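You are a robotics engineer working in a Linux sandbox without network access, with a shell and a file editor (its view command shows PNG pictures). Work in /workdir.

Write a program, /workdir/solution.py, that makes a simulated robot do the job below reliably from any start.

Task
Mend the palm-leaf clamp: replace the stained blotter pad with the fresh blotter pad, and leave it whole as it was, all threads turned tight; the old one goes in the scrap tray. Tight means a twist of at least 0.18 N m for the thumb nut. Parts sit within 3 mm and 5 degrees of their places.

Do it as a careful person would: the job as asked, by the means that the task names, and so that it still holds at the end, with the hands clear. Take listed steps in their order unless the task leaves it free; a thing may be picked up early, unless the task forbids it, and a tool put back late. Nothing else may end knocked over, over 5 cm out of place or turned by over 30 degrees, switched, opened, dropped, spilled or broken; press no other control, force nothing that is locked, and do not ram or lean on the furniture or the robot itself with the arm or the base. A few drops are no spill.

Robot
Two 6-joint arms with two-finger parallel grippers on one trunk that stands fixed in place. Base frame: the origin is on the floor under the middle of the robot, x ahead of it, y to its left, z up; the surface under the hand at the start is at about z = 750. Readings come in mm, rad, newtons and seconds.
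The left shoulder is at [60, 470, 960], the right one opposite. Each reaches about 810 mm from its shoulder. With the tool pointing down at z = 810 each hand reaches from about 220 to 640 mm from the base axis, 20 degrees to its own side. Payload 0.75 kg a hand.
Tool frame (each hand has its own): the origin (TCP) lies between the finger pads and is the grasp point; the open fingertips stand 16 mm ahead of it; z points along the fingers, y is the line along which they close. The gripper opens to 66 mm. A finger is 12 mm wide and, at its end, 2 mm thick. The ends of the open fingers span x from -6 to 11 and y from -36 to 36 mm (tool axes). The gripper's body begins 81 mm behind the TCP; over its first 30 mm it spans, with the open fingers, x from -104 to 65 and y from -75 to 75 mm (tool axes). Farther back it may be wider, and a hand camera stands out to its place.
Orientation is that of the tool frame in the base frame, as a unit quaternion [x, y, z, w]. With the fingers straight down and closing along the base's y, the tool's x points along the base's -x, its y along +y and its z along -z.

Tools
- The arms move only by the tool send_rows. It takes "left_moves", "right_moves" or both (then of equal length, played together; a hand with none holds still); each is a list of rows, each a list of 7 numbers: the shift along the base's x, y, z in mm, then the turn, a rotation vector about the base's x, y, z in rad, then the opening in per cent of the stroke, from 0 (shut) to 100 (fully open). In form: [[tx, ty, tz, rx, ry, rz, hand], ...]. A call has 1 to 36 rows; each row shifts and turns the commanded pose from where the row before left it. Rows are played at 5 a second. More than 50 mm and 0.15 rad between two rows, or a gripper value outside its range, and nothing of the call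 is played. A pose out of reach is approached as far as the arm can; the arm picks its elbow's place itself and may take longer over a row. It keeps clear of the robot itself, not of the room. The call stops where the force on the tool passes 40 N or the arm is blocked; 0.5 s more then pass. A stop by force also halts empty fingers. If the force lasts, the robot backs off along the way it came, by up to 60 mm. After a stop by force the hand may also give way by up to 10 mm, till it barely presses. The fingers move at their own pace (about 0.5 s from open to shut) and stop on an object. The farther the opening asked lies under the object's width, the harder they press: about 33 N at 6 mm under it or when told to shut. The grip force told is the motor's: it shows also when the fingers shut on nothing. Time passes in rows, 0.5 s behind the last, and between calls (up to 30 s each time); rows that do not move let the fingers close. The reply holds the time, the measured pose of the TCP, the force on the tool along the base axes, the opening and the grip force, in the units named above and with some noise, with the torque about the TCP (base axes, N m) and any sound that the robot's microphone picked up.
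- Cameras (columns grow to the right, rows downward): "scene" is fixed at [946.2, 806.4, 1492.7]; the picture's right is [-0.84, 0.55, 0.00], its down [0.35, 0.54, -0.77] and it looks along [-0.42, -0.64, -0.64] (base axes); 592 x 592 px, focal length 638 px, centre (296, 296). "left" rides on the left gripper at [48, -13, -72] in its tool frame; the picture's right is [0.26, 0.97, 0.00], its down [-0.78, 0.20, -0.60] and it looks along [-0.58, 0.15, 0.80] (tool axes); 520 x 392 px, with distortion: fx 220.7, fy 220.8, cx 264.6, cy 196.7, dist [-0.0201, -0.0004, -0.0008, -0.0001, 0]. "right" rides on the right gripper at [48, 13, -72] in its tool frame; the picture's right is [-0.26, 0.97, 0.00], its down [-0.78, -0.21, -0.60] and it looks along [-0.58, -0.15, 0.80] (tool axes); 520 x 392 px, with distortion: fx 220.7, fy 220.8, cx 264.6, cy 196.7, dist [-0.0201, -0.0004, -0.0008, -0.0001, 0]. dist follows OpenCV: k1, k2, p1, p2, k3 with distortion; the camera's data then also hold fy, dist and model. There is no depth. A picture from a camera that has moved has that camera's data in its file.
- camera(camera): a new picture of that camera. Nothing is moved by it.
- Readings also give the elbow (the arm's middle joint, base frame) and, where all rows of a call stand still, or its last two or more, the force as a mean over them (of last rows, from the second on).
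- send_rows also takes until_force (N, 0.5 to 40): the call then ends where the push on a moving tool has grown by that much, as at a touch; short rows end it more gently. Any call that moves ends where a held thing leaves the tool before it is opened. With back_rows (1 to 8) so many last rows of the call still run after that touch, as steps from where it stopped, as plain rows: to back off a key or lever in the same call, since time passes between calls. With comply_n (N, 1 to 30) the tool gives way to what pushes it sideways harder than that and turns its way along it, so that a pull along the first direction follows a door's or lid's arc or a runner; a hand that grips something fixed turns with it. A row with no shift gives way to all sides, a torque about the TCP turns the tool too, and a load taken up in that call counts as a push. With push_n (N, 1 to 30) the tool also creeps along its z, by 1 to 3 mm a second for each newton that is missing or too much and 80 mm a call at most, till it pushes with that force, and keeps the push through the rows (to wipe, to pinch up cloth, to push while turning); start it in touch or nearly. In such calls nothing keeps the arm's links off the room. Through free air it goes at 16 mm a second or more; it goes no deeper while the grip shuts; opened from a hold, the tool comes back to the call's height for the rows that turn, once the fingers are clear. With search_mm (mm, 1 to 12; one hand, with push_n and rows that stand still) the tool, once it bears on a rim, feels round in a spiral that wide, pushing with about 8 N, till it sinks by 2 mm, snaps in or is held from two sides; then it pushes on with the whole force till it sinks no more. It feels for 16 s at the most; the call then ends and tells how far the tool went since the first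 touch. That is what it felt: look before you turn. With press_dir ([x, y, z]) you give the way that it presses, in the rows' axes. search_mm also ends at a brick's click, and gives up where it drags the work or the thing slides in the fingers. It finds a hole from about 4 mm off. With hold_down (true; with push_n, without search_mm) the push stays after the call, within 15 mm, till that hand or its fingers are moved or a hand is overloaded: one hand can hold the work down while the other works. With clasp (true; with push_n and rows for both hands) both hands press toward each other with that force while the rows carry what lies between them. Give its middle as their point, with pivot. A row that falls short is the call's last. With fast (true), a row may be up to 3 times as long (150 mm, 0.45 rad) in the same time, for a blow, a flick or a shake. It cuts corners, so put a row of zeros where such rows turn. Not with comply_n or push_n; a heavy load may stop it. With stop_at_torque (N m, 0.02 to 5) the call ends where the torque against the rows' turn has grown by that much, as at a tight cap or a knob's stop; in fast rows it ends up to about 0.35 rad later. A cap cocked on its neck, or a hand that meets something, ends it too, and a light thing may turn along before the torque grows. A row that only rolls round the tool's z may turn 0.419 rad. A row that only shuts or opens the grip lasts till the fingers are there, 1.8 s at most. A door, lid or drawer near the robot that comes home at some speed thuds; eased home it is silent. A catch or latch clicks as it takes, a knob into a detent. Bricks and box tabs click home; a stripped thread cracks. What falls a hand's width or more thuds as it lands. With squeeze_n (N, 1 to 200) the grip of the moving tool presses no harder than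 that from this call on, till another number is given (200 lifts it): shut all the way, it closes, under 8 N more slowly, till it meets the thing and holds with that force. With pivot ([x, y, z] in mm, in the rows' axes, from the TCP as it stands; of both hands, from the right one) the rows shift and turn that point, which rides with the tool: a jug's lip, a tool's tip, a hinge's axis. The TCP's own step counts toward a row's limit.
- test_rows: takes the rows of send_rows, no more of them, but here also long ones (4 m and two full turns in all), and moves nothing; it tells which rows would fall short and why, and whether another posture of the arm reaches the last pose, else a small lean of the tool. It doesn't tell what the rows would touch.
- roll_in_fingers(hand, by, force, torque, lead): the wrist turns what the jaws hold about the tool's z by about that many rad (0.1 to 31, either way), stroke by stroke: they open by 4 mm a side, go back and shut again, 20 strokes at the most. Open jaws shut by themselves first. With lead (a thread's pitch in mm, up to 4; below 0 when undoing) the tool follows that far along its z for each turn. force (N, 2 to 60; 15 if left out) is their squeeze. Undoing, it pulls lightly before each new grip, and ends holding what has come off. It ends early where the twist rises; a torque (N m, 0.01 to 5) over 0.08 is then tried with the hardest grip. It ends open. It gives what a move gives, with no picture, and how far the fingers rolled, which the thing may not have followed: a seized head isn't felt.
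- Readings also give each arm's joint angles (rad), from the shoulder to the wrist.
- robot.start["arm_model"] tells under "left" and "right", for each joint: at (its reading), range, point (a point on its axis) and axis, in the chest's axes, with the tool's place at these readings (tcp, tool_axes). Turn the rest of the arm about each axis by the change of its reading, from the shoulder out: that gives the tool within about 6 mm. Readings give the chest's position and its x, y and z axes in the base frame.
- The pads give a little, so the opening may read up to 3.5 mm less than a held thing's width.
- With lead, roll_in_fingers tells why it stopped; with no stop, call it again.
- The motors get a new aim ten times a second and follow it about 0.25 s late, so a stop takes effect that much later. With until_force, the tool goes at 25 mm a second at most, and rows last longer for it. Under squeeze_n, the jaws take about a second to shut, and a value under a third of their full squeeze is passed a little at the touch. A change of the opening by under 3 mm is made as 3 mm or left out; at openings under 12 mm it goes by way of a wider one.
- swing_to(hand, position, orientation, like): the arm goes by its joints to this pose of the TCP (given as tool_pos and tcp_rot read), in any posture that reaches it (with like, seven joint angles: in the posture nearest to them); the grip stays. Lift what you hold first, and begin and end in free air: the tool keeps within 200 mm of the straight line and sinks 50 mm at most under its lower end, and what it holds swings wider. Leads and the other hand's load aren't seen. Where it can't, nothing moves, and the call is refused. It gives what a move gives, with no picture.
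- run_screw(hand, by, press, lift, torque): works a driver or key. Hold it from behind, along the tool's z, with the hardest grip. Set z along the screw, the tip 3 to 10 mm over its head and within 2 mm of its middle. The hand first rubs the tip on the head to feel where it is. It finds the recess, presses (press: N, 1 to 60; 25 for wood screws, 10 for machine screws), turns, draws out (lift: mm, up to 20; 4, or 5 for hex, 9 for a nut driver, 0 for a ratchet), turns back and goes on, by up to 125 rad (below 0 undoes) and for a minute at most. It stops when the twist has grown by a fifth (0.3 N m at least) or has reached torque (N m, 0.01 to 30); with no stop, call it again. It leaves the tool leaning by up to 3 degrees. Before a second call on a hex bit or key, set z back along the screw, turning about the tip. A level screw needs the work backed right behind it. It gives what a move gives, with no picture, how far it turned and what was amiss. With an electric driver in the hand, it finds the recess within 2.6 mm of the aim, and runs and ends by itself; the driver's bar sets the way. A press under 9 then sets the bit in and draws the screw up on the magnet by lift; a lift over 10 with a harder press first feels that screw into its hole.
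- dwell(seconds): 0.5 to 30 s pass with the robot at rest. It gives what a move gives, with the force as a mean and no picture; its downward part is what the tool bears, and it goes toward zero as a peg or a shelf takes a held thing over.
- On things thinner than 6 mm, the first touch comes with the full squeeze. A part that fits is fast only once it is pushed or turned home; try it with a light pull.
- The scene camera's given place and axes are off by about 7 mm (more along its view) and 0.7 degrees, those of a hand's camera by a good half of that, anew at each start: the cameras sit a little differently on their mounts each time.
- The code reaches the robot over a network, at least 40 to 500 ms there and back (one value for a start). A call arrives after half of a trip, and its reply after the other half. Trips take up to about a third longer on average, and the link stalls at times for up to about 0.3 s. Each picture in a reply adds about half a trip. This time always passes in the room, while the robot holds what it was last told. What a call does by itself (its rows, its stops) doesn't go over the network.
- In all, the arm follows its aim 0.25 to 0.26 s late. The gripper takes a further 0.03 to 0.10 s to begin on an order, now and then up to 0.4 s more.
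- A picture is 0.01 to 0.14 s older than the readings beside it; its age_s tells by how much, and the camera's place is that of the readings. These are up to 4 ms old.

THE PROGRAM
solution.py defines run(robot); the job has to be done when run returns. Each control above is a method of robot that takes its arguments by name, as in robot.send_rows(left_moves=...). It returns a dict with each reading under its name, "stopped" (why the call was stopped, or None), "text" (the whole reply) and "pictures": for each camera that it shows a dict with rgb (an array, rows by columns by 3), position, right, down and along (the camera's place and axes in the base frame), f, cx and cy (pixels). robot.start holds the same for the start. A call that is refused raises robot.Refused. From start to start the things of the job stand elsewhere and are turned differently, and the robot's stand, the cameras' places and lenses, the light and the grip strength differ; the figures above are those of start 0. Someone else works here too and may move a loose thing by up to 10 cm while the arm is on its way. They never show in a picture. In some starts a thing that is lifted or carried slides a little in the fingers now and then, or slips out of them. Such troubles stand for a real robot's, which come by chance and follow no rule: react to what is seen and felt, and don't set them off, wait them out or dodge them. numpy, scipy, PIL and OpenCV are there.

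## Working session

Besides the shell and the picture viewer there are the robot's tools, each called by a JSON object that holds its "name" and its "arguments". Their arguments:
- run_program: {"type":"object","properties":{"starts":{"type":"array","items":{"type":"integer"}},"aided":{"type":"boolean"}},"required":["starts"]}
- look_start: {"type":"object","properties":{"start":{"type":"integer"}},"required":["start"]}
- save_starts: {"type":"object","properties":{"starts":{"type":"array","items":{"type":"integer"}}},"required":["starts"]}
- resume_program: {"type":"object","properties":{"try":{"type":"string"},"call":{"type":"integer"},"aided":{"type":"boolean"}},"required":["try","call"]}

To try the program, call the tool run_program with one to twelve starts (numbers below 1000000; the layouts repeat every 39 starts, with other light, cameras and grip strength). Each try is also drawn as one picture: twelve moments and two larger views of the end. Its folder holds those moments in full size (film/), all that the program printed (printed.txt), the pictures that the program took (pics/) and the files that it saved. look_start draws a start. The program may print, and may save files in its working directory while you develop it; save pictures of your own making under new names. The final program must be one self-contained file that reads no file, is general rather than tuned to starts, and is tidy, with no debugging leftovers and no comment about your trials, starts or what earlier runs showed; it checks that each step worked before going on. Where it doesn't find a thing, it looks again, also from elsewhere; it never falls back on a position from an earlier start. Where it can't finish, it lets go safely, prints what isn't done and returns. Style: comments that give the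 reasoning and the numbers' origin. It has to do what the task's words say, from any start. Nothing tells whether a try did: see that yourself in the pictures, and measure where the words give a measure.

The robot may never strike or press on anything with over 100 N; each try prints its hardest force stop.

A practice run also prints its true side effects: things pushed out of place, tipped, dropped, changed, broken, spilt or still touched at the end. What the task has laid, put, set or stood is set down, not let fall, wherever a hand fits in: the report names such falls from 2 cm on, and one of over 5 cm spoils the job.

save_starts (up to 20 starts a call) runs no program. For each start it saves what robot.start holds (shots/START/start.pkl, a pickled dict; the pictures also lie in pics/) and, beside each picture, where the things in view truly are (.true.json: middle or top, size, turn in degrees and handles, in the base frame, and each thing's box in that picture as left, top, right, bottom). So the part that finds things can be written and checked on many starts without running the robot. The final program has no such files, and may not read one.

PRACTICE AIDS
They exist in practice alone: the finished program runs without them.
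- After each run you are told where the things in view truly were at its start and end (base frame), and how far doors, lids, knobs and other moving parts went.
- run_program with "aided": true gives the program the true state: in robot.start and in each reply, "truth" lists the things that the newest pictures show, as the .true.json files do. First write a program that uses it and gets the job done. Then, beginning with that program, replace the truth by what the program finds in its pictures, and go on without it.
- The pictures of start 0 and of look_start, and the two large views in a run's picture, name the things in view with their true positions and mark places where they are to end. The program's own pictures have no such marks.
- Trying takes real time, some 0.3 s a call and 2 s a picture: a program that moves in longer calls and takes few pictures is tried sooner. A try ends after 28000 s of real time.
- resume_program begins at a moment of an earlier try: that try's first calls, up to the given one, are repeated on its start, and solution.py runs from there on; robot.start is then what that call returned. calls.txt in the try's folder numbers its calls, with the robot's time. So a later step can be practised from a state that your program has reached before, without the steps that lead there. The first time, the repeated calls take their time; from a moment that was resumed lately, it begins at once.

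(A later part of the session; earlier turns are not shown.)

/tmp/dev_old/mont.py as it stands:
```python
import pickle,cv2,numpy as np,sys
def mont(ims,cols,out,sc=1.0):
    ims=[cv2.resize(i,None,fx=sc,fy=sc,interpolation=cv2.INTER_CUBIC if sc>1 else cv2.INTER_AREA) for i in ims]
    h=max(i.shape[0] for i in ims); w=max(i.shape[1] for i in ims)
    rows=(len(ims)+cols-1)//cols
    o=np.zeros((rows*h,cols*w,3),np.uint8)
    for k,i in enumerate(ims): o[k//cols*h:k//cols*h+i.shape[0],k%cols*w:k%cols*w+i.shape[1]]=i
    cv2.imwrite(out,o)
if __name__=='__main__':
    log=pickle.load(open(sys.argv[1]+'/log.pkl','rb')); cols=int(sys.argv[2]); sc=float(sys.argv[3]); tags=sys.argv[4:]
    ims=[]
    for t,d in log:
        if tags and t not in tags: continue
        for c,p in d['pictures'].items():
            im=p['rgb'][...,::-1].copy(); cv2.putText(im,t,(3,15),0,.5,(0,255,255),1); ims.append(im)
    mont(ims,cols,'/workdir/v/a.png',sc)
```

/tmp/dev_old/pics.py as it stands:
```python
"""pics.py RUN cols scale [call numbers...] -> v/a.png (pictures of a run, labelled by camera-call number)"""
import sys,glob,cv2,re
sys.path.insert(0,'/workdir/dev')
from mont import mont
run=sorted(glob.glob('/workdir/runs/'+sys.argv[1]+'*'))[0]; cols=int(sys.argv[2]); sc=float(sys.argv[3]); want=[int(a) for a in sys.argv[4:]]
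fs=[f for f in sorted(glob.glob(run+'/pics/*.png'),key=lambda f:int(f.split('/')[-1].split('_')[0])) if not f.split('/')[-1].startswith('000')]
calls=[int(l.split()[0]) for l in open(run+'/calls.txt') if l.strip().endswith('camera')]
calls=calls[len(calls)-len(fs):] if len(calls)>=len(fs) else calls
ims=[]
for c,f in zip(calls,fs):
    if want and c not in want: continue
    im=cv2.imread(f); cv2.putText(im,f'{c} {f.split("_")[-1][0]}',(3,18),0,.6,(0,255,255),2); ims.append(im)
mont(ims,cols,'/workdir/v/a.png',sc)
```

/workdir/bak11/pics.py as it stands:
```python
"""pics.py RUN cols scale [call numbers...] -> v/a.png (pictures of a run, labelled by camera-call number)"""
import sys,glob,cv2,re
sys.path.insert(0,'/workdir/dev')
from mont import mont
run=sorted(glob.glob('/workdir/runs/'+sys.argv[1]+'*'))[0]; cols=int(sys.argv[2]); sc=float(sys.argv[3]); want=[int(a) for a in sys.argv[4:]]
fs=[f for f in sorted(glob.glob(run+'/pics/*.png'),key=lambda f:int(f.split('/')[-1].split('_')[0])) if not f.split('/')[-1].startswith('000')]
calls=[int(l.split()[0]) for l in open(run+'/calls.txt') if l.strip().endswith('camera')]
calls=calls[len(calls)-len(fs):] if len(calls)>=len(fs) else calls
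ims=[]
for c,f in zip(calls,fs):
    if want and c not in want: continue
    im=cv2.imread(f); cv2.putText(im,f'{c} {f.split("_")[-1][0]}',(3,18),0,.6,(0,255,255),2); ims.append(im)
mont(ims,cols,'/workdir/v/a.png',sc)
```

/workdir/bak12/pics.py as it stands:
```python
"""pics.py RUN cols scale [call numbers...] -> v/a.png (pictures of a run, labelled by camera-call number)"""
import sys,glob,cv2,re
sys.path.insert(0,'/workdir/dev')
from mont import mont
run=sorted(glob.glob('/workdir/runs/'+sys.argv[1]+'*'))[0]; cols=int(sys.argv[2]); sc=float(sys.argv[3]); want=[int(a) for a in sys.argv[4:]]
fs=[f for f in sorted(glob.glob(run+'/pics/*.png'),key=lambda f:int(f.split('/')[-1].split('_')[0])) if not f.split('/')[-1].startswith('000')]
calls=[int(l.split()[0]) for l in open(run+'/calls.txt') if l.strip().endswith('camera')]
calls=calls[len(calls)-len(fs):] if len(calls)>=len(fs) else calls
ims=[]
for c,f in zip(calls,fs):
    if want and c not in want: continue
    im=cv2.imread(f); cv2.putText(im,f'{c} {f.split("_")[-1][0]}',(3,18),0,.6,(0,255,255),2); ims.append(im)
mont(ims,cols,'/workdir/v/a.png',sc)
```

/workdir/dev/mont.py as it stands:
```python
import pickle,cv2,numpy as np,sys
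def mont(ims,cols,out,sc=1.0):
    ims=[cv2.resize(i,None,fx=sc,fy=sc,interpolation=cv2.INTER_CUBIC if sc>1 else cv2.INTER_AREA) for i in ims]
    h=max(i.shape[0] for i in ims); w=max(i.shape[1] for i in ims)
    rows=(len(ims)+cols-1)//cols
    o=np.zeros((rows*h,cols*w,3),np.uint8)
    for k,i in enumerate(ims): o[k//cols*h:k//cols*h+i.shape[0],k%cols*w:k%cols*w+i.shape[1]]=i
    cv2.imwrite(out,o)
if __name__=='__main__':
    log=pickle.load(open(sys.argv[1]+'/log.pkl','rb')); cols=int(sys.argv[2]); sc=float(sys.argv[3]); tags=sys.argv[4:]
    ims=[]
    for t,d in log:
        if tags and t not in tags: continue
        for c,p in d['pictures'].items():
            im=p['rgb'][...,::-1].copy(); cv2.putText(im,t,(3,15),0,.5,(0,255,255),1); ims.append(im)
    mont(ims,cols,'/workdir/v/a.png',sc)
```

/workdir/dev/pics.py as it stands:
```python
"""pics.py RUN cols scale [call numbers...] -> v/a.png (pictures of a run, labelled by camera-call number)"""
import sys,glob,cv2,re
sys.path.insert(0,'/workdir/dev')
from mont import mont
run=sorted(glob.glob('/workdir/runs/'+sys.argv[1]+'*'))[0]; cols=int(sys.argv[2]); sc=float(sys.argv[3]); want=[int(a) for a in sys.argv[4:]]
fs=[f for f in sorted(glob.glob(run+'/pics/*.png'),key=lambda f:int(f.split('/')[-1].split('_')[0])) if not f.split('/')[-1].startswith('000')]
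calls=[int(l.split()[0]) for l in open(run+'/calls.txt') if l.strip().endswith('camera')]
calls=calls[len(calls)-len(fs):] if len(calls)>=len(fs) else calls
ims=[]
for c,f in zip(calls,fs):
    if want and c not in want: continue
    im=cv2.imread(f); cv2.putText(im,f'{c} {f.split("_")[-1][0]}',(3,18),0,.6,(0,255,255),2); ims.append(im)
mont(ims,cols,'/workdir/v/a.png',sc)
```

```bash
cd /workdir && sed -n 460,906p dev/p4_job.py
```

```text
                arm.grip(plate)
                if arm.miss(grasp())[1] > -margin - 0.3:
                    return self.lift(arm, plate)
                arm.fingers(STROKE)
        raise arm.astray(f"the fingers don't come to rest beside the {plate.name}")

    def bring_near(self, arm, plate):
        """Lay the plate where this arm can take it in the best way, if it doesn't lie so.  Before that, one
        that has fallen is laid flat, and nuts that it has pushed into the lanes are put back."""
        if plate.askew:
            helper = self.nearest(plate.middle())
            self.take_plate(helper, plate)
            self.put_aside(helper)
        for nut in self.nuts:
            if nut in self.placed and np.any(np.all(np.abs(nut.middle()[:2] - self.lanes) < LANE + 10, 1)):
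                self.stand_up(nut)
        if self.plate_grasp(arm, plate, plate.pose, GRASPS[:1]) is None:
            helper = self.nearest(plate.middle())
            self.take_plate(helper, plate)
            self.set_down(helper, self.passing_spot(plate, [arm, helper]))

    def sight_posts(self, arm, hover):
        """What the hand holds hides the posts, so they are sighted beforehand, from the very pose in
        which it will be put on.  Gives the arm's joint errors as they are there."""
        last = None
        for attempt in range(6):
            if attempt == 0 or arm.miss(hover())[0] > 15:
                self.travel(arm, raised(hover(), 30))
            else:
                arm.move(raised(hover(), 8), hover(), step=8.0)
            view = arm.view()
            if not arm.locate(self.clamp, view=view):
                self.see(arm, self.clamp)
                continue
            self.clamp.pose = on_posts(view, arm.camera(view), self.clamp)
            read = arm.forward(view.joints) @ inverse(arm.forward(view.joints + arm.error)) @ self.clamp.pose
            posts = apply(read, [(x, 0, POST_TOP) for x in self.clamp.bare_posts()])
            if last is not None and np.abs(posts - last)[:, :2].max() < 1.0:
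                return arm.error.copy()
            last = posts
        raise Mishap("the posts aren't seen clearly")

    def holes_height(self, arm):
        """Look at the held plate: how high its underside is at the higher of its holes, over the table."""
        arm.check_hold()
        return apply(inverse(self.clamp.pose) @ arm.held_pose(), [(-POST_AT, 0, 0), (POST_AT, 0, 0)])[:, 2].max()

    def put_on_posts(self, arm, plate):
        """Come down from just over the posts; the plate's height then tells whether they have gone in.
        A post that rubs tips the plate in the fingers till it wedges, so it is levelled stage by stage."""
        def target(height, offset=(0, 0)):
            return self.placing(arm, self.clamp.at(*offset, height))

        seat = self.clamp.top()
        self.travel(arm, target(POST_TOP + 20))
        for offset in AIMS:
            if not arm.check_hold():
                raise Mishap(f"the {plate.name} isn't made out in the fingers")
            if arm.aim(target(POST_TOP + 5, offset), 0.8) > 5:
                raise arm.astray(f"the {plate.name} doesn't get over the posts")
            arm.come_down(target(POST_TOP + 5, offset), 11.0, touch=True)
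            before, height = POST_TOP - 0.5, self.holes_height(arm)
            while seat + 2.5 < height < before - 2:
                arm.move(target(max(height - 13, seat - 2), offset), step=4.0, touch=True)
                before, height = height, self.holes_height(arm)
            if height < seat + 4:
                break
            arm.rise(POST_TOP + 18 - height, 5.0, touch=True)
        else:
            raise Mishap(f"the {plate.name} doesn't go onto the posts")
        arm.release(plate)
        self.clamp.plates.append(plate)
        self.clamp.place_parts()
        arm.withdraw()
        if not arm.locate(self.clamp):
            self.lost = plate
            raise Mishap(f"the {plate.name} isn't seen in its place")

    # ---- nuts

    def turning(self, arm, nut):
        """The two headings between which the hand turns the nut, lower one first, and its lean.
        Upright it rolls by half turns.  At a far post it leans outward, which holds for a quarter turn."""
        point = self.clamp.at(nut.post, 0, POST_TOP + NUT_HEIGHT)[:3, 3]
        if arm.leaning(point, arm.heading, NUT_DEPTH, 0.0) is not None:
            return arm.heading - np.pi / 2, arm.heading + np.pi / 2, 0.0
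        outward = arm.outward(point)
        T = arm.leaning(point, outward + np.pi / 4, NUT_DEPTH, 0.6, EASY_REACH + 4)
        if T is None:
            raise Failure(f"the {nut.name} is out of reach")
        return outward - np.pi / 4, outward + np.pi / 4, np.arccos(-T[2, 2])

    def turn(self, arm, T, P, angle):
        """Turn the hand from the pose T about the axis of a nut at P."""
        count = int(abs(angle) / (0.4 if upright(T) else 0.13)) + 1
        arm.sweep([turned(T, P[:3, 3], a) for a in np.linspace(0, angle, count + 1)])

    def grip_nut(self, arm, nut, heading, lean):
        """With the open fingers beside the nut: a grip off its axis would drag the clamp about."""
        for within in np.linspace(1.2, 2.0, 8):
            self.see(arm, nut)
            G = nut.grasp(heading, lean)
            aside, above = arm.miss(G)
            if aside < within and abs(above) < 2.8:
                return arm.grip(nut)
            if aside > 9:
                break
            arm.come_down(G)
        raise arm.astray(f"the fingers don't come to rest beside the {nut.name}")

    def approach_nut(self, arm, nut, heading, lean):
        def hover():
            if nut in self.placed and not self.has_room(arm, nut.grasp(heading, lean), nut, -2):
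                raise Mishap(f"the {nut.name} has moved to where the hand has no room")
            return raised(nut.grasp(heading, lean), 6)

        self.close_in(arm, nut, hover, 1.5)
        arm.come_down(hover(), 6)
        self.grip_nut(arm, nut, heading, lean)

    def stroke(self, arm, nut, start, end, lean):
        """Turn the gripped nut from one heading to the other."""
        self.turn(arm, nut.grasp(start, lean), nut.pose, end - start)
        if not arm.grips(nut):
            raise Mishap(f"the fingers have slid off the {nut.name}")
        nut.turns += (end - start) / (2 * np.pi)
        nut.rest = self.clamp.nut_height(nut)

    def new_grip(self, arm, nut, start, end, lean):
        """Open, turn back from the end of a stroke to its start, and grip again."""
        arm.fingers(nut.width + 22)
        self.turn(arm, nut.grasp(end, lean), nut.pose, start - end)
        self.grip_nut(arm, nut, start, lean)

    def comes_off(self, arm, limit=HELD_FAST):
        """Pull ever harder, by some 3 N a step: the soft arm rises only if no thread holds the nut.
        From about 13 N on, the clamp would shift on the table."""
        before, joints = arm.tool(), arm.joints()
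        for lead in np.arange(1.0, 18):
            arm.pull(joints, lead)
            if arm.miss(before)[1] > 3.5:
                return True
            if arm.push() < -limit:
                break
        arm.move(before, touch=True)
        arm.relax()
        return False

    def pull_off(self, arm, nut, limit=HELD_FAST):
        """Lift the gripped nut off its post, unless the thread holds it.  Tells whether it came."""
        before = arm.tool()
        free = self.comes_off(arm, limit)
        if free:
            nut.pose = arm.tool() @ inverse(before) @ nut.pose
            self.lift(arm, nut)
        return free

    def unscrew(self, arm, nut):
        """A pull on a fast nut drags the clamp, and a free one may fall when the fingers take a new grip.
        So the pulls begin only where it can first be free, a quarter turn before it is sure to be."""
        low, high, lean = self.turning(arm, nut)
        self.clamp.place_parts()
        self.approach_nut(arm, nut, low, lean)
        for _ in range(int((THREAD_TURNS + 3) * 2 * np.pi / (high - low))):
            self.stroke(arm, nut, low, high, lean)
            beyond = nut.turns - THREAD_TURNS
            if beyond > -0.26 and self.pull_off(arm, nut, HELD_FAST + 2 * max(beyond, 0)):      # the arm may be stiff
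                return
            self.new_grip(arm, nut, low, high, lean)
        raise Mishap(f"the {nut.name} doesn't come off")

    def take_nut(self, arm, nut, lean=None):
        """Take a loose nut, with this lean if one is given, from whichever side has room.  One that has
        toppled is taken across its axis, with the lean from which the hand can tip it up farthest."""
        choices = [[(share * arm.heading, slant if lean is None else lean) for share, slant in NUT_GRASPS]]
        axis = nut.pose[:3, 2]
        if axis[2] < 0.95:
            toward = np.arctan2(axis[1], axis[0]) if axis[2] > -0.95 else arm.heading
            half_turns = np.round((arm.heading - toward) / np.pi)
            tip = np.arccos(axis[2]) * (-1) ** half_turns
            best = np.clip(np.mean(LEANS) - tip / 2, *LEANS)
            slants = sorted(np.r_[best, -0.3, 0.0, 0.25, 0.45], key=lambda slant: abs(slant - best))
            choices.insert(0, [(toward + np.pi * half_turns, slant) for slant in slants])
        for way, spare in ((way, spare) for ways in choices for spare in (6, 1) for way in ways):
            G = nut.grasp(*way)
            if all(np.any(np.greater(apart(G, T), (8, 0.1))) for T in self.failed) and self.has_room(arm, G, nut, spare):
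                self.failed.append(G)
                self.approach_nut(arm, nut, *way)
                return self.lift(arm, nut)
        self.lost, self.failed = nut, []        # so it is looked at anew, and moved to a better place
        raise Mishap(f"the hand can't get at the {nut.name}")

    def stand_up(self, nut):
        """Bring a fallen nut upright onto a free spot.  Tipped to within 39 degrees, it drops onto its
        collar; from upside down that takes two goes, by way of its rim."""
        for _ in range(6):
            arm, stood = self.nearest(nut.pose[:3, 3]), nut.pose[2, 2] > 0.95
            self.take_nut(arm, nut)
            self.put_aside(arm)
            if arm.locate(nut, 30) and stood and nut.pose[2, 2] > 0.95:
                nut.askew, nut.rest, nut.pose = False, TABLE, flat(*nut.pose[:2, 3], TABLE, 0.0)
                return
        raise Mishap(f"the {nut.name} doesn't stand up")

    def settle(self, nut):
        """After a mishap a nut may lie anyhow, or sit on its post: loose, or on the very end of the thread,
        where it binds against undoing.  So it is turned on; then the thread has it, or it can be put aside."""
        if nut.askew:
            self.stand_up(nut)
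        elif nut in self.clamp.nuts and nut.turns >= THREAD_TURNS:
            arm = self.owner(nut)
            low, high, lean = self.turning(arm, nut)
            self.approach_nut(arm, nut, high, lean)
            self.turn(arm, nut.grasp(high, lean), nut.pose, low - high)
            if self.pull_off(arm, nut):
                self.put_aside(arm)
            else:
                nut.turns = THREAD_TURNS - (high - low) / (2 * np.pi)
                arm.release(nut)
                arm.withdraw()

    def start_thread(self, arm, nut):
        """Take the nut to its post, press it on lightly and turn it, till a pull shows that the thread has it."""
        low, high, lean = self.turning(arm, nut)

        def over_post():
            return nut.grasp(high, lean, self.clamp.at(nut.post, 0, POST_TOP + 5))

        error = self.sight_posts(arm, over_post)
        self.take_nut(arm, nut, lean)
        arm.error = error
        for offset in AIMS:
            self.travel(arm, raised(over_post(), 15))
            if not arm.check_hold() or (over_post() @ arm.hold)[2, 2] < np.cos(0.1):      # a miss may tip it
                raise Mishap(f"the {nut.name} doesn't sit straight in the fingers")
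            P = self.clamp.at(nut.post + offset[0], offset[1], POST_TOP + 5)
            T = pose(p=(P - over_post() @ arm.hold)[:3, 3]) @ over_post()
            arm.aim(T, 0.9)
            arm.come_down(T, 8.5, touch=True)
            self.turn(arm, raised(T, -8.5), P, low - high)
            if not self.comes_off(arm):
                break
        else:
            arm.rise(15, 5.0, touch=True)
            raise Mishap(f"the {nut.name} doesn't take its thread")
        arm.held = None
        nut.turns = THREAD_TURNS - (high - low) / (2 * np.pi)
        self.clamp.nuts.append(nut)
        self.clamp.place_parts()
        self.new_grip(arm, nut, high, low, lean)

    def tighten(self, arm, nut):
        """Run the gripped nut down by quarter turns.  What the wrist reads while it runs freely is
        friction; what it reads beyond that is the twist, which is brought up in ever shorter steps
        till two readings agree, or till it grows no more because the fingers slip."""
        low, high, lean = self.turning(arm, nut)
        readings, most = [], 0.0
        for _ in range(int((THREAD_TURNS + 3) * 2 * np.pi / (high - low))):
            heading, twists = high, [0.0] * 3
            while heading > low + 1e-3:
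                step = (TIGHT - most) / SEAT_STIFFNESS * (2 if nut.turns > 0.7 else 1)
                step = min(np.clip(step, 0.15, np.pi / 2), heading - low)
                self.stroke(arm, nut, heading, heading - step, lean)
                heading -= step
                readings.append(arm.torque())
                twists.append(readings[-1] - (np.median(readings[:12]) if len(readings) > 8 else WRIST_FRICTION))
                most = max(*twists[-2:], 0.7 * most)
                slipping = np.mean(twists[-4:]) > TIGHT_ENOUGH and twists[-1] < twists[-4] + 0.02
                if min(twists[-2:]) > TIGHT or slipping:
                    return
            self.new_grip(arm, nut, high, low, lean)
        raise Mishap(f"the {nut.name} doesn't get tight")

    # ---- the steps; each begins with empty hands and goes on from wherever a mishap has left things

    def take_nut_off(self, nut):
        self.settle(nut)
        if nut in self.clamp.nuts:
            self.unscrew(self.owner(nut), nut)
            self.put_aside(self.owner(nut))

    def pile_up(self, plate):
        self.bring_near(self.worker, plate)
        self.take_plate(self.worker, plate)
        self.put_on_pile(self.worker)

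    def in_tray(self, plate):
        corners = apply(inverse(self.tray.pose) @ plate.pose, plate.corners())
        return np.all(np.abs(corners) < (TRAY[0] / 2, TRAY[1] / 2, TRAY[2]))

    def scrap(self, plate):
        if not self.in_tray(plate):
            arm = self.nearest(self.tray.pose[:3, 3])
            self.bring_near(arm, plate)
            self.take_plate(arm, plate)
            self.set_down(arm, pose(p=(0, 0, TRAY_FLOOR)), self.tray)
        if not self.in_tray(plate):
            raise Mishap(f"the {plate.name} doesn't lie in the tray")

    def put_plate_on(self, plate):
        arm = self.worker
        if plate not in self.clamp.plates:
            self.bring_near(arm, plate)
            error = self.sight_posts(arm, lambda: self.plate_grasp(arm, plate, self.clamp.at(0, 0, POST_TOP + 5)))
            self.take_plate(arm, plate)
            arm.error = error
            self.put_on_posts(arm, plate)

    def put_nut_on(self, nut):
        arm = self.owner(nut)
        self.settle(nut)
        if nut in self.clamp.nuts:
            self.approach_nut(arm, nut, *self.turning(arm, nut)[1:])
        else:
            self.start_thread(arm, nut)
        self.tighten(arm, nut)
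        arm.release(nut)
        nut.turns = 0.0
        self.see(arm, nut)
        if nut.pose[2, 3] > self.clamp.nut_height(nut) + 2.5:
            nut.turns = (nut.pose[2, 3] - self.clamp.nut_height(nut)) / PITCH
            self.take_nut_off(nut)
            raise Mishap(f"the {nut.name} jammed before it was down")
        arm.withdraw()

    def finish(self):
        self.travel(self.worker, hand_pose(self.clamp.pose[:3, 3] + (-60, 30 * self.worker.side, 210), 0.0))
        self.see(self.worker, self.clamp)
        self.park(self.worker)

    # ---- mishaps

    def look_round(self, things):
        """Look for the things round where they were: from where the hand is, and then from two sides
        of the first one.  Gives those that aren't seen."""
        arm, (x, y) = self.active, things[0].pose[:2, 3]
        x = np.clip(x - 60, STAND[0] + 70, self.clamp.pose[0, 3] - 110)
        for station in (None, (70 * arm.side, arm.heading), (0, 0.0)):
            if things and station:
                self.travel(arm, hand_pose((x, y + station[0], TABLE + 200), station[1]))
            things = [thing for thing in things if not self.look_for(arm, thing, 130, np.pi / 2 if thing.askew else 0.3)]
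        return things

    def on_post(self, thing, P, within=7):
        P = inverse(self.clamp.pose) @ P
        return (isinstance(thing, Nut) and P[2, 2] > 0.97 and abs(P[2, 3] - POST_TOP + 3) < within
                and np.hypot(P[0, 3] - thing.post, P[1, 3]) < within)

    def find_again(self, thing):
        """A part that has fallen onto its posts is left there.  Elsewhere it may have pushed others about;
        one that it hides is looked for when its turn comes."""
        if isinstance(thing, (Plate, Nut)):
            self.strike_off(thing)
            thing.askew = True
        self.lost = thing
        if self.look_round([thing]):
            arm = self.nearest(thing.pose[:3, 3])
            self.search(thing, [arm, self.other(arm)])
        if self.on_post(thing, thing.pose, 25):     # only a close look tells
            arm = self.owner(thing)
            self.travel(arm, raised(thing.grasp(*self.turning(arm, thing)[1:]), 40))
            self.see(arm, thing)
        self.lost = None
        P = inverse(self.clamp.pose) @ thing.pose
        if self.on_post(thing, thing.pose):
            thing.askew = False
            self.clamp.nuts.append(thing)
        elif (isinstance(thing, Plate) and P[2, 2] > 0.999
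              and np.all(np.abs(P[:3, 3] - self.clamp.top() * UP) < (9, 9, 5))):
            thing.askew = False
            self.clamp.plates.append(thing)
        elif thing.askew:
            others = [other for other in self.nuts + self.pile[-1:] if other in self.placed
                      and np.all(np.abs(other.middle() - thing.middle())[:2]
                                 < (120, (thing.length + other.length) / 2 + 60))]
            self.placed.append(thing)
            for other in others and self.look_round(others):
                if isinstance(other, Nut):
                    other.askew = True
                    self.look_round([other])
        self.clamp.place_parts()

    def empty_hands(self):
        arm = self.active
        arm.fingers(arm.opening)        # gives the fingers time to shut on nothing
        if arm.held and arm.grips(arm.held) and not self.on_post(arm.held, arm.held_pose()):     # the thread may have it
            self.shunned.append(arm.held_pose()[:2, 3])
            arm.rise(30, 5.0, touch=True)
            self.put_aside(arm)
        else:
            if arm.held:
                arm.held.pose, self.lost, arm.held = arm.held_pose(), arm.held, None
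            arm.fingers(STROKE)
            arm.rise(60)

    def recover(self):
        """Get back to empty hands, with every thing's place known.  Where a grip has failed, what lies round
        about is seen anew, for the arm that saw it last may disagree with this one."""
        lost = self.lost
        if lost and self.active.held:       # the mark that a load was bound for
            self.lost = None
        self.empty_hands()
        for thing in {self.lost, lost} - {None}:
            self.find_again(thing)
        near = [thing for T in self.failed[-1:] for thing in self.placed
                if thing.meets(T[None, :3, 3], 70).any() and thing not in self.pile[:-1] and not thing.askew]
        if near:
            self.look_round(near)

    def give_up(self):
        """Put down what is held, on a free spot or else where the hand stands, and take the hand away."""
        arm = self.active
        for way_out in (self.empty_hands, lambda: arm.held and self.lower(arm), lambda: self.park(arm)):
            try:
                way_out()
            except (Failure, *self.mishaps) as trouble:
                print(f"On the way out: {trouble}.")

    @staticmethod
    def lower(arm):
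        while arm.held_pose()[2, 3] > TABLE + 3 and arm.push() < BLOCKED:
            arm.rise(-8, touch=True)
        arm.release(arm.held)
        arm.withdraw()

    def attempt(self, step, *things):
        for count in range(TRIES):
            try:
                if count:
                    self.recover()
                return step(*things)
            except self.mishaps as mishap:
                print(f"Trying again: {mishap}.")
        raise Failure(f"{TRIES} tries weren't enough")

    def work(self):
        try:
            while self.steps:
                self.attempt(*self.steps[0][1:])
                self.steps.pop(0)
        except Failure as failure:
            print(f"Giving up: {failure}.  Not done: " + "; ".join(step[0] for step in self.steps) + ".")
            self.give_up()


def run(robot):
    Job(robot).work()
```

```bash
cd /workdir && python dev/pics.py 050_start5108 3 1 487 490 494 496 500 508
```

```text
(no output)
```

View /workdir/v/a.png

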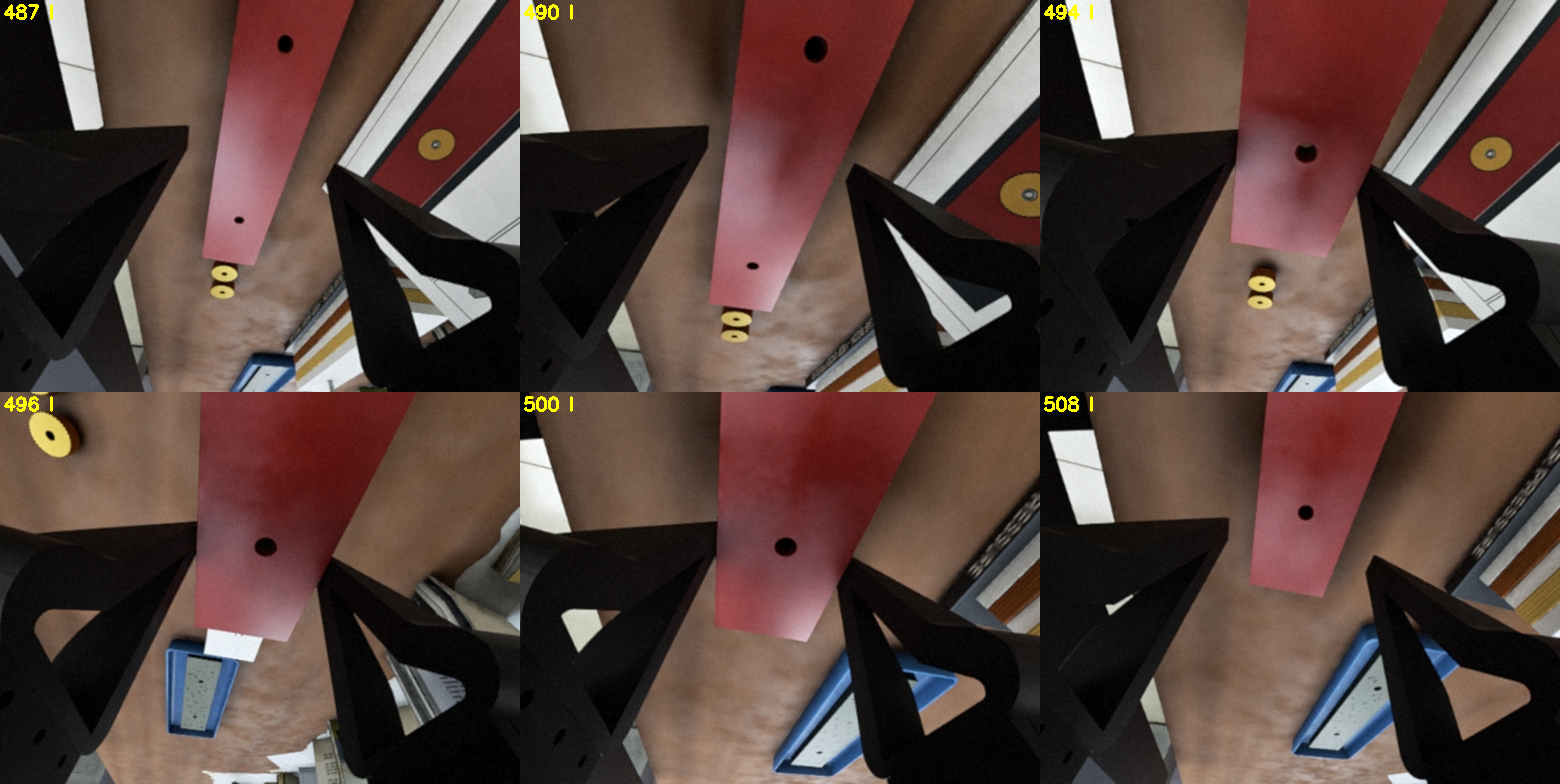

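```bash
cd /workdir && cat dev/p3_arm.py
```

```text
# ---------------------------------------------------------------- one arm

JOINTS = [0, 1, 3, 4, 5, 6]     # the third joint in the readings never moves
MATCHED = 0.72                  # the score of a true fit; one that has slid along a plate gets about 0.6
BLOCKED = 12.0                  # N upward; friction alone reads up to 5 on the way down
HELD_FAST = 9.0                 # N downward; friction alone reads up to 8 on the way up

# Points on the open hand in the tool frame, from its given measures.  Each row of the profile holds a z, and
# there the x of the hand's back, the x of its front (with the camera) and the y of its outer side.
HAND_PROFILE = np.array([(-81, -104, 65, 75), (-70, -41, 65, 72), (-55, -30, 24, 66), (-25, -16, 18, 55),
                         (TIP, -6, 11, 36)])
HAND = np.array([(x, y, z) for z in np.linspace(-111, TIP, 26)
                 for back, front, outer in [[np.interp(z, HAND_PROFILE[:, 0], column) for column in HAND_PROFILE.T[1:]]]
                 for x in np.linspace(back, front, 9) for y in (-outer, -STROKE / 2, STROKE / 2, outer)])


def camera_pose(picture):
    axes = np.array([picture["right"], picture["down"], picture["along"]]).T
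    return pose(Rotation.from_matrix(axes).as_matrix(), picture["position"])


class Lag:
    """What each joint lags behind its command: a sag, which changes with the hand's lever about the
    joint, and friction against its last motion.  A Kalman filter for each joint learns all three."""

    def __init__(self):
        self.numbers = np.array([[0.0, 0.018, 0.006, 0.0, 0.0, 0.0], np.zeros(6),
                                 [0.002, 0.013, 0.007, 0.0035, 0.005, 0.003]]).T
        self.doubt = np.array([np.diag([0.005, 0.02, 0.25 * friction]) ** 2 for friction in self.numbers[:, 2]])

    @staticmethod
    def terms(lever, drag):
        return np.c_[np.ones(6), lever, -drag]

    def at(self, lever, drag):
        return (self.numbers * self.terms(lever, drag)).sum(1)

    def blur(self, distance):
        """What the model leaves out changes by about 0.002 rad over 200 mm."""
        self.doubt[:, 0, 0] += 0.002 ** 2 * (0.1 + distance / 200)

    def learn(self, lever, drag, miss, noise):
        terms = self.terms(lever, drag)
        spread = np.einsum("jab,jb->ja", self.doubt, terms)
        gain = spread / ((spread * terms).sum(1) + noise ** 2)[:, None]
        self.numbers += gain * np.clip(miss, -0.015, 0.015)[:, None]    # more is no friction, but a touch
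        self.doubt -= gain[:, :, None] * spread[:, None, :]


class Arm:
    """Poses given to and by an arm are true ones: its readings, put right by what its camera saw."""

    def __init__(self, robot, name, placed):
        self.robot, self.name = robot, name
        self.placed = placed                        # the things on the table
        self.side = 1 if name == "left" else -1
        self.heading = -self.side * np.pi / 2       # its camera looks toward the other arm
        self.reply = start = robot.start
        model, chest = start["arm_model"][name], np.array(start["chest position"])
        axes = np.array(model["axis"])[JOINTS]
        self.axes = axes / np.linalg.norm(axes, axis=1)[:, None]
        self.points = np.array(model["point"])[JOINTS] + chest
        self.zero, self.ranges = np.array(model["at"])[JOINTS], np.array(model["range"])[JOINTS]
        self.home = pose(Rotation.from_matrix(np.array(model["tool_axes"]).T).as_matrix(), model["tcp"] + chest)
        self.shoulder = self.points[1]
        self.given_mount = self.mount = inverse(self.home) @ camera_pose(start["pictures"][name])
        self.error, self.doubt = self.unseen()      # true less read joint angles; their covariance
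        self.watched = None                         # the last pose seen, which self.doubt then also covers
        self.looked_from = self.home
        self.lag = Lag()
        self.drag = np.zeros(6)                     # which way each joint last moved, -1 to 1
        self.command = self.home
        self.adrift = True                          # self.command is only roughly known
        self.opening = STROKE
        self.held, self.hold = None, None           # the thing in the fingers and its pose in the tool frame

    # ---- kinematics

    def forward(self, joints, jacobian=False):
        T, axes, points = np.eye(4), [], []
        for axis, point, angle in zip(self.axes, self.points, joints - self.zero):
            axes.append(T[:3, :3] @ axis)
            points.append(apply(T, point))
            R = rot(axis * angle)
            T = T @ pose(R, point - R @ point)
        T = T @ self.home
        if jacobian:
            return T, np.vstack([np.cross(axes, T[:3, 3] - np.array(points)).T, np.array(axes).T])
        return T

    def lever(self, joints):
        """The hand's level distance from each joint's axis, beyond that at the start, in metres."""
        return (self.forward(joints, True)[1][2] - self.forward(self.zero, True)[1][2]) / 1000

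    def stretch(self, T):
        return np.linalg.norm(T[:3, 3] - WRIST * T[:3, 2] - self.shoulder)

    def solve(self, T, joints, limit=FULL_REACH):
        """Joint angles near the given ones for the pose, which is drawn in if it lies too far out."""
        arm = T[:3, 3] - WRIST * T[:3, 2] - self.shoulder
        T = pose(p=arm * min(0.0, limit / np.linalg.norm(arm) - 1)) @ T
        for _ in range(40):
            now, J = self.forward(joints, True)
            step = np.linalg.solve(J, np.r_[T[:3, 3] - now[:3, 3], rotvec(T[:3, :3] @ now[:3, :3].T)])
            size = np.abs(step).max()
            joints = joints + step * min(1.0, 0.3 / (size + 1e-12))
            if size < 1e-5:
                break
        return joints

    def outward(self, point):
        return np.arctan2(*(point - self.shoulder)[1::-1])

    def roll(self, T):
        """The hand's heading, counted from the outward one; the wrist allows nearly a half turn either way."""
        return (np.arctan2(-T[0, 1], T[1, 1]) - self.outward(T[:3, 3]) + np.pi) % (2 * np.pi) - np.pi

    def stand_gap(self, T):
        """How far the hand at T may yet go toward the robot's stand.  The robot reckons that from its
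        readings, and keeps 15 mm more where a lean along the stand brings the wider wrist down."""
        points = apply(self.forward(self.path([T], np.inf, self.zero)[-1] - self.error), HAND)
        return points[points[:, 2] < STAND[1], 0].min(initial=np.inf) - STAND[0] - 15 * (abs(T[1, 2]) > 0.26)

    def reaches(self, T, margin):
        """Whether the arm gets to the pose with its joints so far short of their limits."""
        if not LEAST_REACH - 15 < self.stretch(T) < FULL_REACH or abs(self.roll(T)) > 2.7:
            return False
        joints = self.path([T], np.inf, self.zero)[-1]
        return np.all((np.abs(joints - self.ranges.mean(1)) < np.ptp(self.ranges, axis=1) / 2 - margin)[:5])

    def leaning(self, point, heading, ahead, most=0.7, reach=EASY_REACH):
        """The most upright hand pose at the point that is in easy reach, or None."""
        for lean in np.arange(0, most + 1e-6, 0.002):
            T = hand_pose(point, heading, lean, ahead)
            if self.stretch(T) <= reach:
                return T
        return None

    # ---- readings

    def reading(self):
        turn = Rotation.from_quat(self.reply[self.name + "_tcp_rot"])
        return pose(turn.as_matrix(), self.reply[self.name + "_tool_pos"])

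    def read_joints(self, T=None):
        """The joint readings are rounded to 0.6 mm at the hand, so they are refined from the pose."""
        rounded = np.array(self.reply[self.name + "_joint angles"])[JOINTS]
        return self.solve(self.reading() if T is None else T, rounded, np.inf)

    def joints(self):
        return self.read_joints() + self.error

    def tool(self):
        return self.forward(self.joints())

    def miss(self, T):
        """How far the hand is from the pose: to the side, and upward."""
        x, y, z = self.tool()[:3, 3] - T[:3, 3]
        return np.hypot(x, y), z

    def gap(self):
        return self.reply[self.name + "_finger_gap"]

    def push(self):
        return self.reply[self.name + "_ft_force"][2]

    def torque(self):
        return self.reply[self.name + "_moment"][2]

    def held_pose(self):
        return self.tool() @ self.hold

    def grips(self, thing):
        return thing.narrowest() - 4.5 < self.gap() < thing.width + 2       # the pads give up to 3.5 mm

    # ---- motion

    def send(self, poses, **options):
        """Play commanded poses, one row each unless a row would be too long."""
        rows = []
        for T in poses:
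            shift, turn = T[:3, 3] - self.command[:3, 3], rotvec(T[:3, :3] @ self.command[:3, :3].T)
            rolls = np.linalg.norm(shift) < 1.0 and np.linalg.norm(np.cross(turn, T[:3, 2])) < 0.005
            count = int(max(np.linalg.norm(shift) / 48, np.linalg.norm(turn) / (0.41 if rolls else 0.145))) + 1
            # The robot plays a row to 0.1 mm and 0.01 degrees, so the command is tracked in those steps.
            shift, turn = np.round(shift / count, 1), np.radians(np.round(np.degrees(turn / count), 2))
            rows += [[*shift.tolist(), *turn.tolist(), 100 * self.opening / STROKE]] * count
            self.command = pose(rot(count * turn) @ self.command[:3, :3], self.command[:3, 3] + count * shift)
        for first in range(0, len(rows), 36):
            self.reply = self.robot.send_rows(**{self.name + "_moves": rows[first:first + 36]}, **options)
            if self.reply["stopped"]:
                self.command, self.adrift = self.reading(), True
                raise Mishap(f"the {self.name} arm was stopped ({self.reply['stopped']})")

    def astray(self, what):
        """The robot may have cut a command short without a word, and that spoils what was learnt since."""
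        self.lag, self.adrift = Lag(), True
        return Mishap(what)

    def lead(self, joints, drag):
        """The command under which the joints come to rest at these true angles."""
        return self.forward(joints - self.error - self.lag.at(self.lever(joints), drag))

    def follow(self, path, noise=None, settle=False):
        """Go through true joint angles.  With a noise, the way should be free, and the miss at the end
        is learnt from.  To settle, the lead for friction is taken out again, or the joints creep on."""
        start, last, run, poses = self.tool(), self.joints(), np.zeros(6), []
        for joints in path:
            step, last = joints - last, joints
            run = np.where(step * run >= 0, run + step, step)
            self.drag = np.clip(self.drag + step / 0.002, -1, 1)
            poses.append(self.lead(joints, self.drag))
        self.send(poses + [poses[-1], self.lead(last, 0.3 * self.drag)] * settle)
        self.lag.blur(apart(start, self.tool())[0])
        if noise and self.push() > BLOCKED:
            raise Mishap(f"something is in the way of the {self.name} hand")
        if noise and not self.adrift:
            aside, above = self.miss(self.forward(last))
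            if aside > 12 or abs(above) > 22:       # friction makes up to 8 mm, and 17 in height at full stretch
                raise self.astray(f"the {self.name} hand doesn't get where it is sent")
            # A joint that went under 0.009 rad one way may still be stuck.
            self.lag.learn(self.lever(last), self.drag, self.joints() - last, np.where(np.abs(run) > 0.009, noise, 1))
        if settle:
            self.drag *= 0.3

    def path(self, poses, step, joints):
        """Joint angles along straight lines from the given ones through the poses."""
        path, A = [], self.forward(joints)
        for B in poses:
            distance, angle = apart(A, B)
            count = int(max(distance / step, angle / 0.125)) + 1
            for k in range(1, count + 1):
                joints = self.solve(between(A, B, k / count), joints)
                path.append(joints)
            A = B
        return path

    def move(self, *poses, step=30.0, touch=False):
        self.follow(self.path(poses, step, self.joints()), None if touch else 0.005)

    def rise(self, height, step=10.0, touch=False):
        self.move(raised(self.tool(), height), step=step, touch=touch)

    def come_down(self, T, further=0.0, touch=False):
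        """Back off upward, come down to the pose and go further down without a halt.  Every joint
        arrives from the same side each time, so the miss repeats, to 0.002 rad, and can be learnt away."""
        joints = self.solve(T, self.joints())
        rate = np.linalg.solve(self.forward(joints, True)[1], [0, 0, -1.0, 0, 0, 0])
        way = np.where(np.abs(rate) > 4e-4, np.sign(rate), 1.0)
        back = way * np.maximum(12 * np.abs(rate), [0.008, 0.014, 0.014, 0.012, 0.012, 0.012])
        path = [joints - share * back for share in (1.3, 1.3, 1.3, 1.0, 0.7, 0.45, 0.2, 0.0)]
        if further:
            path += self.path([raised(T, -further)], 2.0, joints)
        self.follow(path, None if touch else 0.002, settle=True)

    def aim(self, T, within):
        """Come down to the pose until the arm hits it.  Gives the miss to the side that is left."""
        for _ in range(5):
            self.come_down(T)
            aside, above = self.miss(T)
            if aside < within and abs(above) < 1.5:
                break
        return aside

    def sweep(self, poses):
        """Turn on the spot, from the first pose through the others.  Joints that have nothing to do in
        this are left in the middle of their friction, where they neither creep nor push the work."""
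        joints, commands = self.solve(poses[0], self.joints()), []
        for T in poses[1:]:
            before, joints = joints, self.solve(T, joints)
            self.drag = np.sign(joints - before) * (np.abs(joints - before) > 5e-4)
            commands.append(self.lead(joints, self.drag))
        self.send(commands)

    def wipe(self, shift):
        """From just over a thing, press on it and pull it along.  The robot itself keeps up the push,
        and so changes the command's height."""
        start, height = self.command, self.reading()[2, 3]
        self.adrift = True
        self.send([start] * 8 + [pose(p=share * shift) @ start for share in np.linspace(0, 1, 25)],
                  push_n=4, press_dir=[0, 0, -1])
        self.command = raised(self.command, self.reading()[2, 3] - height)

    def pull(self, joints, lead):
        """Lead the hand upward from these joint angles, each joint by as much as its lever.  As the joints are
        about equally stiff, that pulls straight up; a straight way would also pull toward the shoulder."""
        levers = self.forward(joints, True)[1][2]
        self.follow([joints + lead * levers / (levers @ levers)])

    def relax(self):
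        """Stop pressing, and stay."""
        self.drag *= 0.3
        self.send([self.lead(self.joints(), self.drag)])

    def swing(self, T):
        """Only a swing, which needs free air, sets the commanded pose to a known one."""
        joints = self.solve(T, self.joints())
        T = self.lead(joints, np.zeros(6))
        self.reply = self.robot.swing_to(hand=self.name, position=T[:3, 3].tolist(),
                                         orientation=Rotation.from_matrix(T[:3, :3]).as_quat().tolist(),
                                         like=np.insert(joints - self.error, 2, 0.0).tolist())
        if self.reply["stopped"]:
            self.command = self.reading()
            raise Mishap(f"the {self.name} arm was stopped ({self.reply['stopped']})")
        self.command, self.adrift = T, False

    def fingers(self, opening):
        self.opening = float(np.clip(opening, 0, STROKE))
        self.send([self.command])

    def grip(self, thing):
        """Shut on the thing with the full force, which comes 6 mm under its width."""
        self.fingers(thing.narrowest() - 11)
        if not self.grips(thing):
            raise Mishap(f"the fingers shut to {self.gap():.1f} mm instead of on the {thing.name}")

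    def release(self, thing):
        """Open only a little while the fingers are down among other things."""
        self.relax()
        self.fingers(thing.width + 22)
        self.held = None

    def withdraw(self):
        self.rise(45)
        if self.opening < STROKE:
            self.fingers(STROKE)

    # ---- sight

    def unseen(self):
        """The joints' errors before anything is seen: they turn the hand by degrees, but shift it by a few mm only."""
        joints = self.solve(hand_pose((400, 100 * self.side, TABLE + 100), self.heading), self.zero)
        shifts = self.forward(joints, True)[1][:3] / np.array([[5.0], [5.0], [2.5]])
        return np.zeros(6), np.linalg.inv(np.eye(6) / 0.04 ** 2 + shifts.T @ shifts)

    def view(self, picture=None):
        picture = picture or self.robot.camera(camera=self.name)["pictures"][self.name]
        view = View(picture, self.read_joints(camera_pose(picture) @ inverse(self.given_mount)), self.gap())
        for side in (-1, 1):
            view.cover(apply(inverse(self.mount), (FINGER_HULL + (0, view.gap / 2, 0)) * (1, side, 1)))
        return view

    def camera(self, view):
        return self.forward(view.joints + self.error) @ self.mount

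    def expect(self, thing, guess, view, still):
        """The covariance of the joint errors and of the thing's pose, before it is looked for at the guess."""
        doubt = np.zeros((12, 12))
        doubt[:6, :6] = self.doubt[:6, :6]
        height = 4.0 if isinstance(thing, Nut) else 25 if thing.askew else 0.1      # a nut's height on its thread is open
        tilt = 0.2 if thing.askew else 0.001
        doubt[6:, 6:] = np.diag([20, 20, height, tilt, tilt, 0.2]) ** 2
        doubt[6:9, 6:9] = guess[:3, :3].T @ doubt[6:9, 6:9] @ guess[:3, :3]
        if still and self.watched is thing.pose:
            doubt = self.doubt.copy()
        elif still:     # the other arm saw it, and this one takes over that arm's measure of the table
            doubt[6:, 6:] = np.diag([2, 2, 0.1, 0.001, 0.001, 0.01]) ** 2
        # The errors change with the posture, by about 0.001 rad over 100 mm or a quarter turn.
        distance, angle = apart(self.forward(view.joints), self.looked_from)
        doubt[:6, :6] += np.eye(6) * 0.001 ** 2 * (0.2 + distance / 100 + angle / 1.5)
        if thing.askew:     # lying anyhow, it tells nothing about the arm
            doubt[:6, :6] = 1e-12 * np.eye(6)
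        return doubt

    def guesses(self, thing, view, around, radius, turn):
        """Poses to begin a fit from.  A thing that has fallen may lie on any of the others."""
        count = 0 if isinstance(thing, Nut) else int(turn / 0.06)
        yaws = (np.pi / 2 if thing.pose is None else yaw_of(thing.pose)) + 0.06 * np.arange(-count, count + 1)
        if not thing.askew:     # a mostly hidden thing gives no patch, so its last pose is tried as well
            patches = candidates(view, self.camera(view), thing, thing.rest, around, radius, yaws)
            return [guess for _, guess in patches] + [thing.pose] * (thing.pose is not None)
        others = self.others(thing)
        levels = {5 * round((other.pose[2, 3] + other.face()[4]) / 5)
                  for other in others if not isinstance(other, (Nut, Tray))}
        levels |= {TABLE, TABLE + 25} if isinstance(thing, Plate) else {TABLE}      # a plate may lean
        patches = [patch for level in levels
                   for patch in candidates(view, self.camera(view), thing, level, around, radius, yaws)]
        patches.sort(key=lambda patch: -patch[0] - thing.could_be_seen(patch[1], self.camera(view)[:3, 3], others))
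        return [thing.pose] + [raised(P @ attitude, P[2, 3] - thing.foot(P @ attitude))
                               for _, P in patches[:3] for attitude in thing.attitudes()]

    def others(self, thing):
        return [other for other in self.placed if other is not thing and other.pose is not None]

    def taken(self, thing, T):
        """Whether another of its kind lies at T: in a glare, even the stained pad looks white."""
        return any(np.all(np.abs(other.middle() - apply(T, thing.height / 2 * UP)) < (20, 20, 0.7 * thing.height))
                   for other in self.others(thing) + [thing.twin] if type(other) is type(thing))

    def locate(self, thing, radius=15.0, turn=0.12, still=False, view=None, around=None):
        """Look for the thing within the radius of where it was.  That it lies flat at a known
        height also tells how the hand truly stands, and if it has lain still since it was
        last seen, so does its shift in the picture: a Kalman filter on joint errors and pose."""
        view = view or self.view()
        if self.held:
            view.cover(apply(inverse(self.mount) @ self.hold, self.held.hull()))
        if thing.askew and thing.twin:
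            view.cover(apply(inverse(self.camera(view)) @ thing.twin.pose, thing.twin.hull()))
        sightings = []
        for guess in self.guesses(thing, view, thing.pose[:2, 3] if around is None else around, radius, turn):
            origin = thing.pose if still else guess
            prior = np.linalg.inv(self.expect(thing, origin, view, still))

            def place(x):
                return inverse(self.forward(view.joints + self.error + x[:6]) @ self.mount) @ origin @ twist(x[6:])

            x = np.r_[np.zeros(6), untwist(inverse(origin) @ guess)]
            expected = x if thing.pose is None or thing.askew else np.r_[x[:6], untwist(inverse(origin) @ thing.pose)]
            x, information, score = match(view, thing, place, x, prior, expected)
            T = origin @ twist(x[6:])
            if thing.askew and score > MATCHED:     # with height and tilt open, a fair fit may be a false one
                vague = np.diag(np.linalg.inv(information[6:, 6:]))[:3].max() > 3.0 ** 2
                possible = thing.could_be_seen(T, self.camera(view)[:3, 3], self.others(thing))
                score -= 0.11 + 0.12 * vague + 0.15 * (not possible)
            if score > MATCHED and x @ prior @ x < 200 and not self.taken(thing, T):
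                sightings.append((score, T, x[:6], information))
                if not thing.askew or guess is thing.pose and score > 0.8 and radius < 20:
                    break
        if sightings:
            _, T, error, information = max(sightings, key=lambda sighting: sighting[0])
            thing.pose = T if T[2, 2] < np.cos(0.05) else flat(*T[:3, 3], yaw_of(T))
            if not thing.askew:
                self.error = self.error + error
                self.doubt, self.watched = np.linalg.inv(information), thing.pose
                self.looked_from = self.forward(view.joints)
        return bool(sightings)

    def check_hold(self):
        """See how the held thing sits in the fingers: it may slide in them, and pitch about the pads.
        Tells whether it was made out."""
        thing = self.held
        if not self.grips(thing):
            raise Mishap(f"the {thing.name} has left the fingers")
        nut = isinstance(thing, Nut)
        prior = np.diag(1 / np.array([6, 6, 2, 0.02, 0.02, 0.001] if nut else [10, 1.5, 3, 0.02, 0.08, 0.015]) ** 2)
        view, pads, fits = self.view(), pose(self.hold[:3, :3], (0, 0, TIP - 4)), []
        for sag, pitch in ((0, 0), (4, 0), (0, -0.12), (0, 0.12), (0, -0.25), (0, 0.25)):
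            def hold(x):
                return pads @ twist(x + (0, 0, -sag, 0, pitch, 0)) @ inverse(pads) @ self.hold

            x, _, score = match(view, thing, lambda x: inverse(self.mount) @ hold(x), np.zeros(6), prior, np.zeros(6))
            fits.append((score - 0.005 * sag - 0.2 * abs(pitch), hold(x)))
            if fits[-1][0] > 0.88:
                break
        score, best = max(fits, key=lambda f: f[0])
        if score > MATCHED:
            self.hold = best
        return score > MATCHED
```

```bash
cd /workdir && for r in 036 039 041 043 049 050; do for d in runs/${r}_start*; do [ -f $d/dbg.txt ] && grep -a -B2 ' hold .*FAIL' $d/dbg.txt | grep -a -A2 ' grip ' | grep -a ' hold ' | sed "s|^|$(basename $d) |" | sed -E 's/  +/ /g' | cut -c1-220; done; done; echo; echo total lifts; cat runs/0{36,39,41,43,49,50}_start*/dbg.txt | grep -a -A2 ' grip ' | grep -a -c ' hold '; echo all fails; for r in 036 039 041 043 049 050; do for d in runs/${r}_start*; do [ -f $d/dbg.txt ] && grep -a ' hold .*FAIL' $d/dbg.txt | sed "s|^|$(basename $d) |" | sed -E 's/  +/ /g' | cut -c1-200; done; done
```

```text
041_start1005 #543 hold right nut [(0.0, 0), (0.0, 1), (0.0, 0), (0.0, 0), (0.0, 0), (0.0, 2)] FAIL gap 25.9 moved [0. 0. 0.] [0. 0. 0.] at [251.3 68.7 786.2] tilt [ 0.2 -0.4] true [254.0, 66.0, 760.0] 134.0 17
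049_start5043 #578 hold right nut [(0.18, 0), (0.17, 0), (0.12, 2), (0.18, 0), (0.13, 0), (0.18, 0)] FAIL gap 26.0 moved [0. 0. 0.] [0. 0. 0.] at [279.6 -37.9 785.4] tilt [0.3 0.7] true [297.0, -45.0, 764.0] 85.0 103
050_start5070 #539 hold left nut [(0.7, 0), (0.69, 1), (0.71, 1), (0.68, 1), (0.73, 3), (0.38, 0)] FAIL gap 25.1 moved [0. 0. 0.] [0. 0. 0.] at [402.1 126.7 872.4] tilt [-0.3 -0.3] true [409.0, 129.0, 870.0] 68.0 8
050_start5108 #494 hold board [(0.45, 1), (0.54, 4), (0.46, 3), (0.41, 4), (0.41, 10), (0.41, 11)] FAIL gap 53.7 moved [0. 0. 0.] [0. 0. 0.] at [290.9 265.7 807.3] tilt [ 0. -0.1] true [291.0, 364.0, 807.0] -89.0 0

total lifts
917
all fails
041_start1005 #543 hold right nut [(0.0, 0), (0.0, 1), (0.0, 0), (0.0, 0), (0.0, 0), (0.0, 2)] FAIL gap 25.9 moved [0. 0. 0.] [0. 0. 0.] at [251.3 68.7 786.2] tilt [ 0.2 -0.4] true [254.0, 66.0, 760.0
049_start5043 #578 hold right nut [(0.18, 0), (0.17, 0), (0.12, 2), (0.18, 0), (0.13, 0), (0.18, 0)] FAIL gap 26.0 moved [0. 0. 0.] [0. 0. 0.] at [279.6 -37.9 785.4] tilt [0.3 0.7] true [297.0, -45.0,
050_start5070 #539 hold left nut [(0.7, 0), (0.69, 1), (0.71, 1), (0.68, 1), (0.73, 3), (0.38, 0)] FAIL gap 25.1 moved [0. 0. 0.] [0. 0. 0.] at [402.1 126.7 872.4] tilt [-0.3 -0.3] true [409.0, 129.0,
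050_start5108 #494 hold board [(0.45, 1), (0.54, 4), (0.46, 3), (0.41, 4), (0.41, 10), (0.41, 11)] FAIL gap 53.7 moved [0. 0. 0.] [0. 0. 0.] at [290.9 265.7 807.3] tilt [ 0. -0.1] true [291.0, 364.0, 
050_start5108 #496 hold board [(0.47, 5), (0.54, 7), (0.5, 4), (0.48, 11), (0.5, 6), (0.47, 23)] FAIL gap 53.7 moved [0. 0. 0.] [0. 0. 0.] at [453.3 61.9 869.5] tilt [0.2 0.3] true [454.0, 158.0, 876.
050_start5108 #500 hold board [(0.49, 5), (0.44, 6), (0.48, 3), (0.49, 11), (0.49, 7), (0.49, 23)] FAIL gap 53.7 moved [0. 0. 0.] [0. 0. 0.] at [300. -74.2 786.1] tilt [ 0.3 -0.1] true [302.0, 23.0, 7
```

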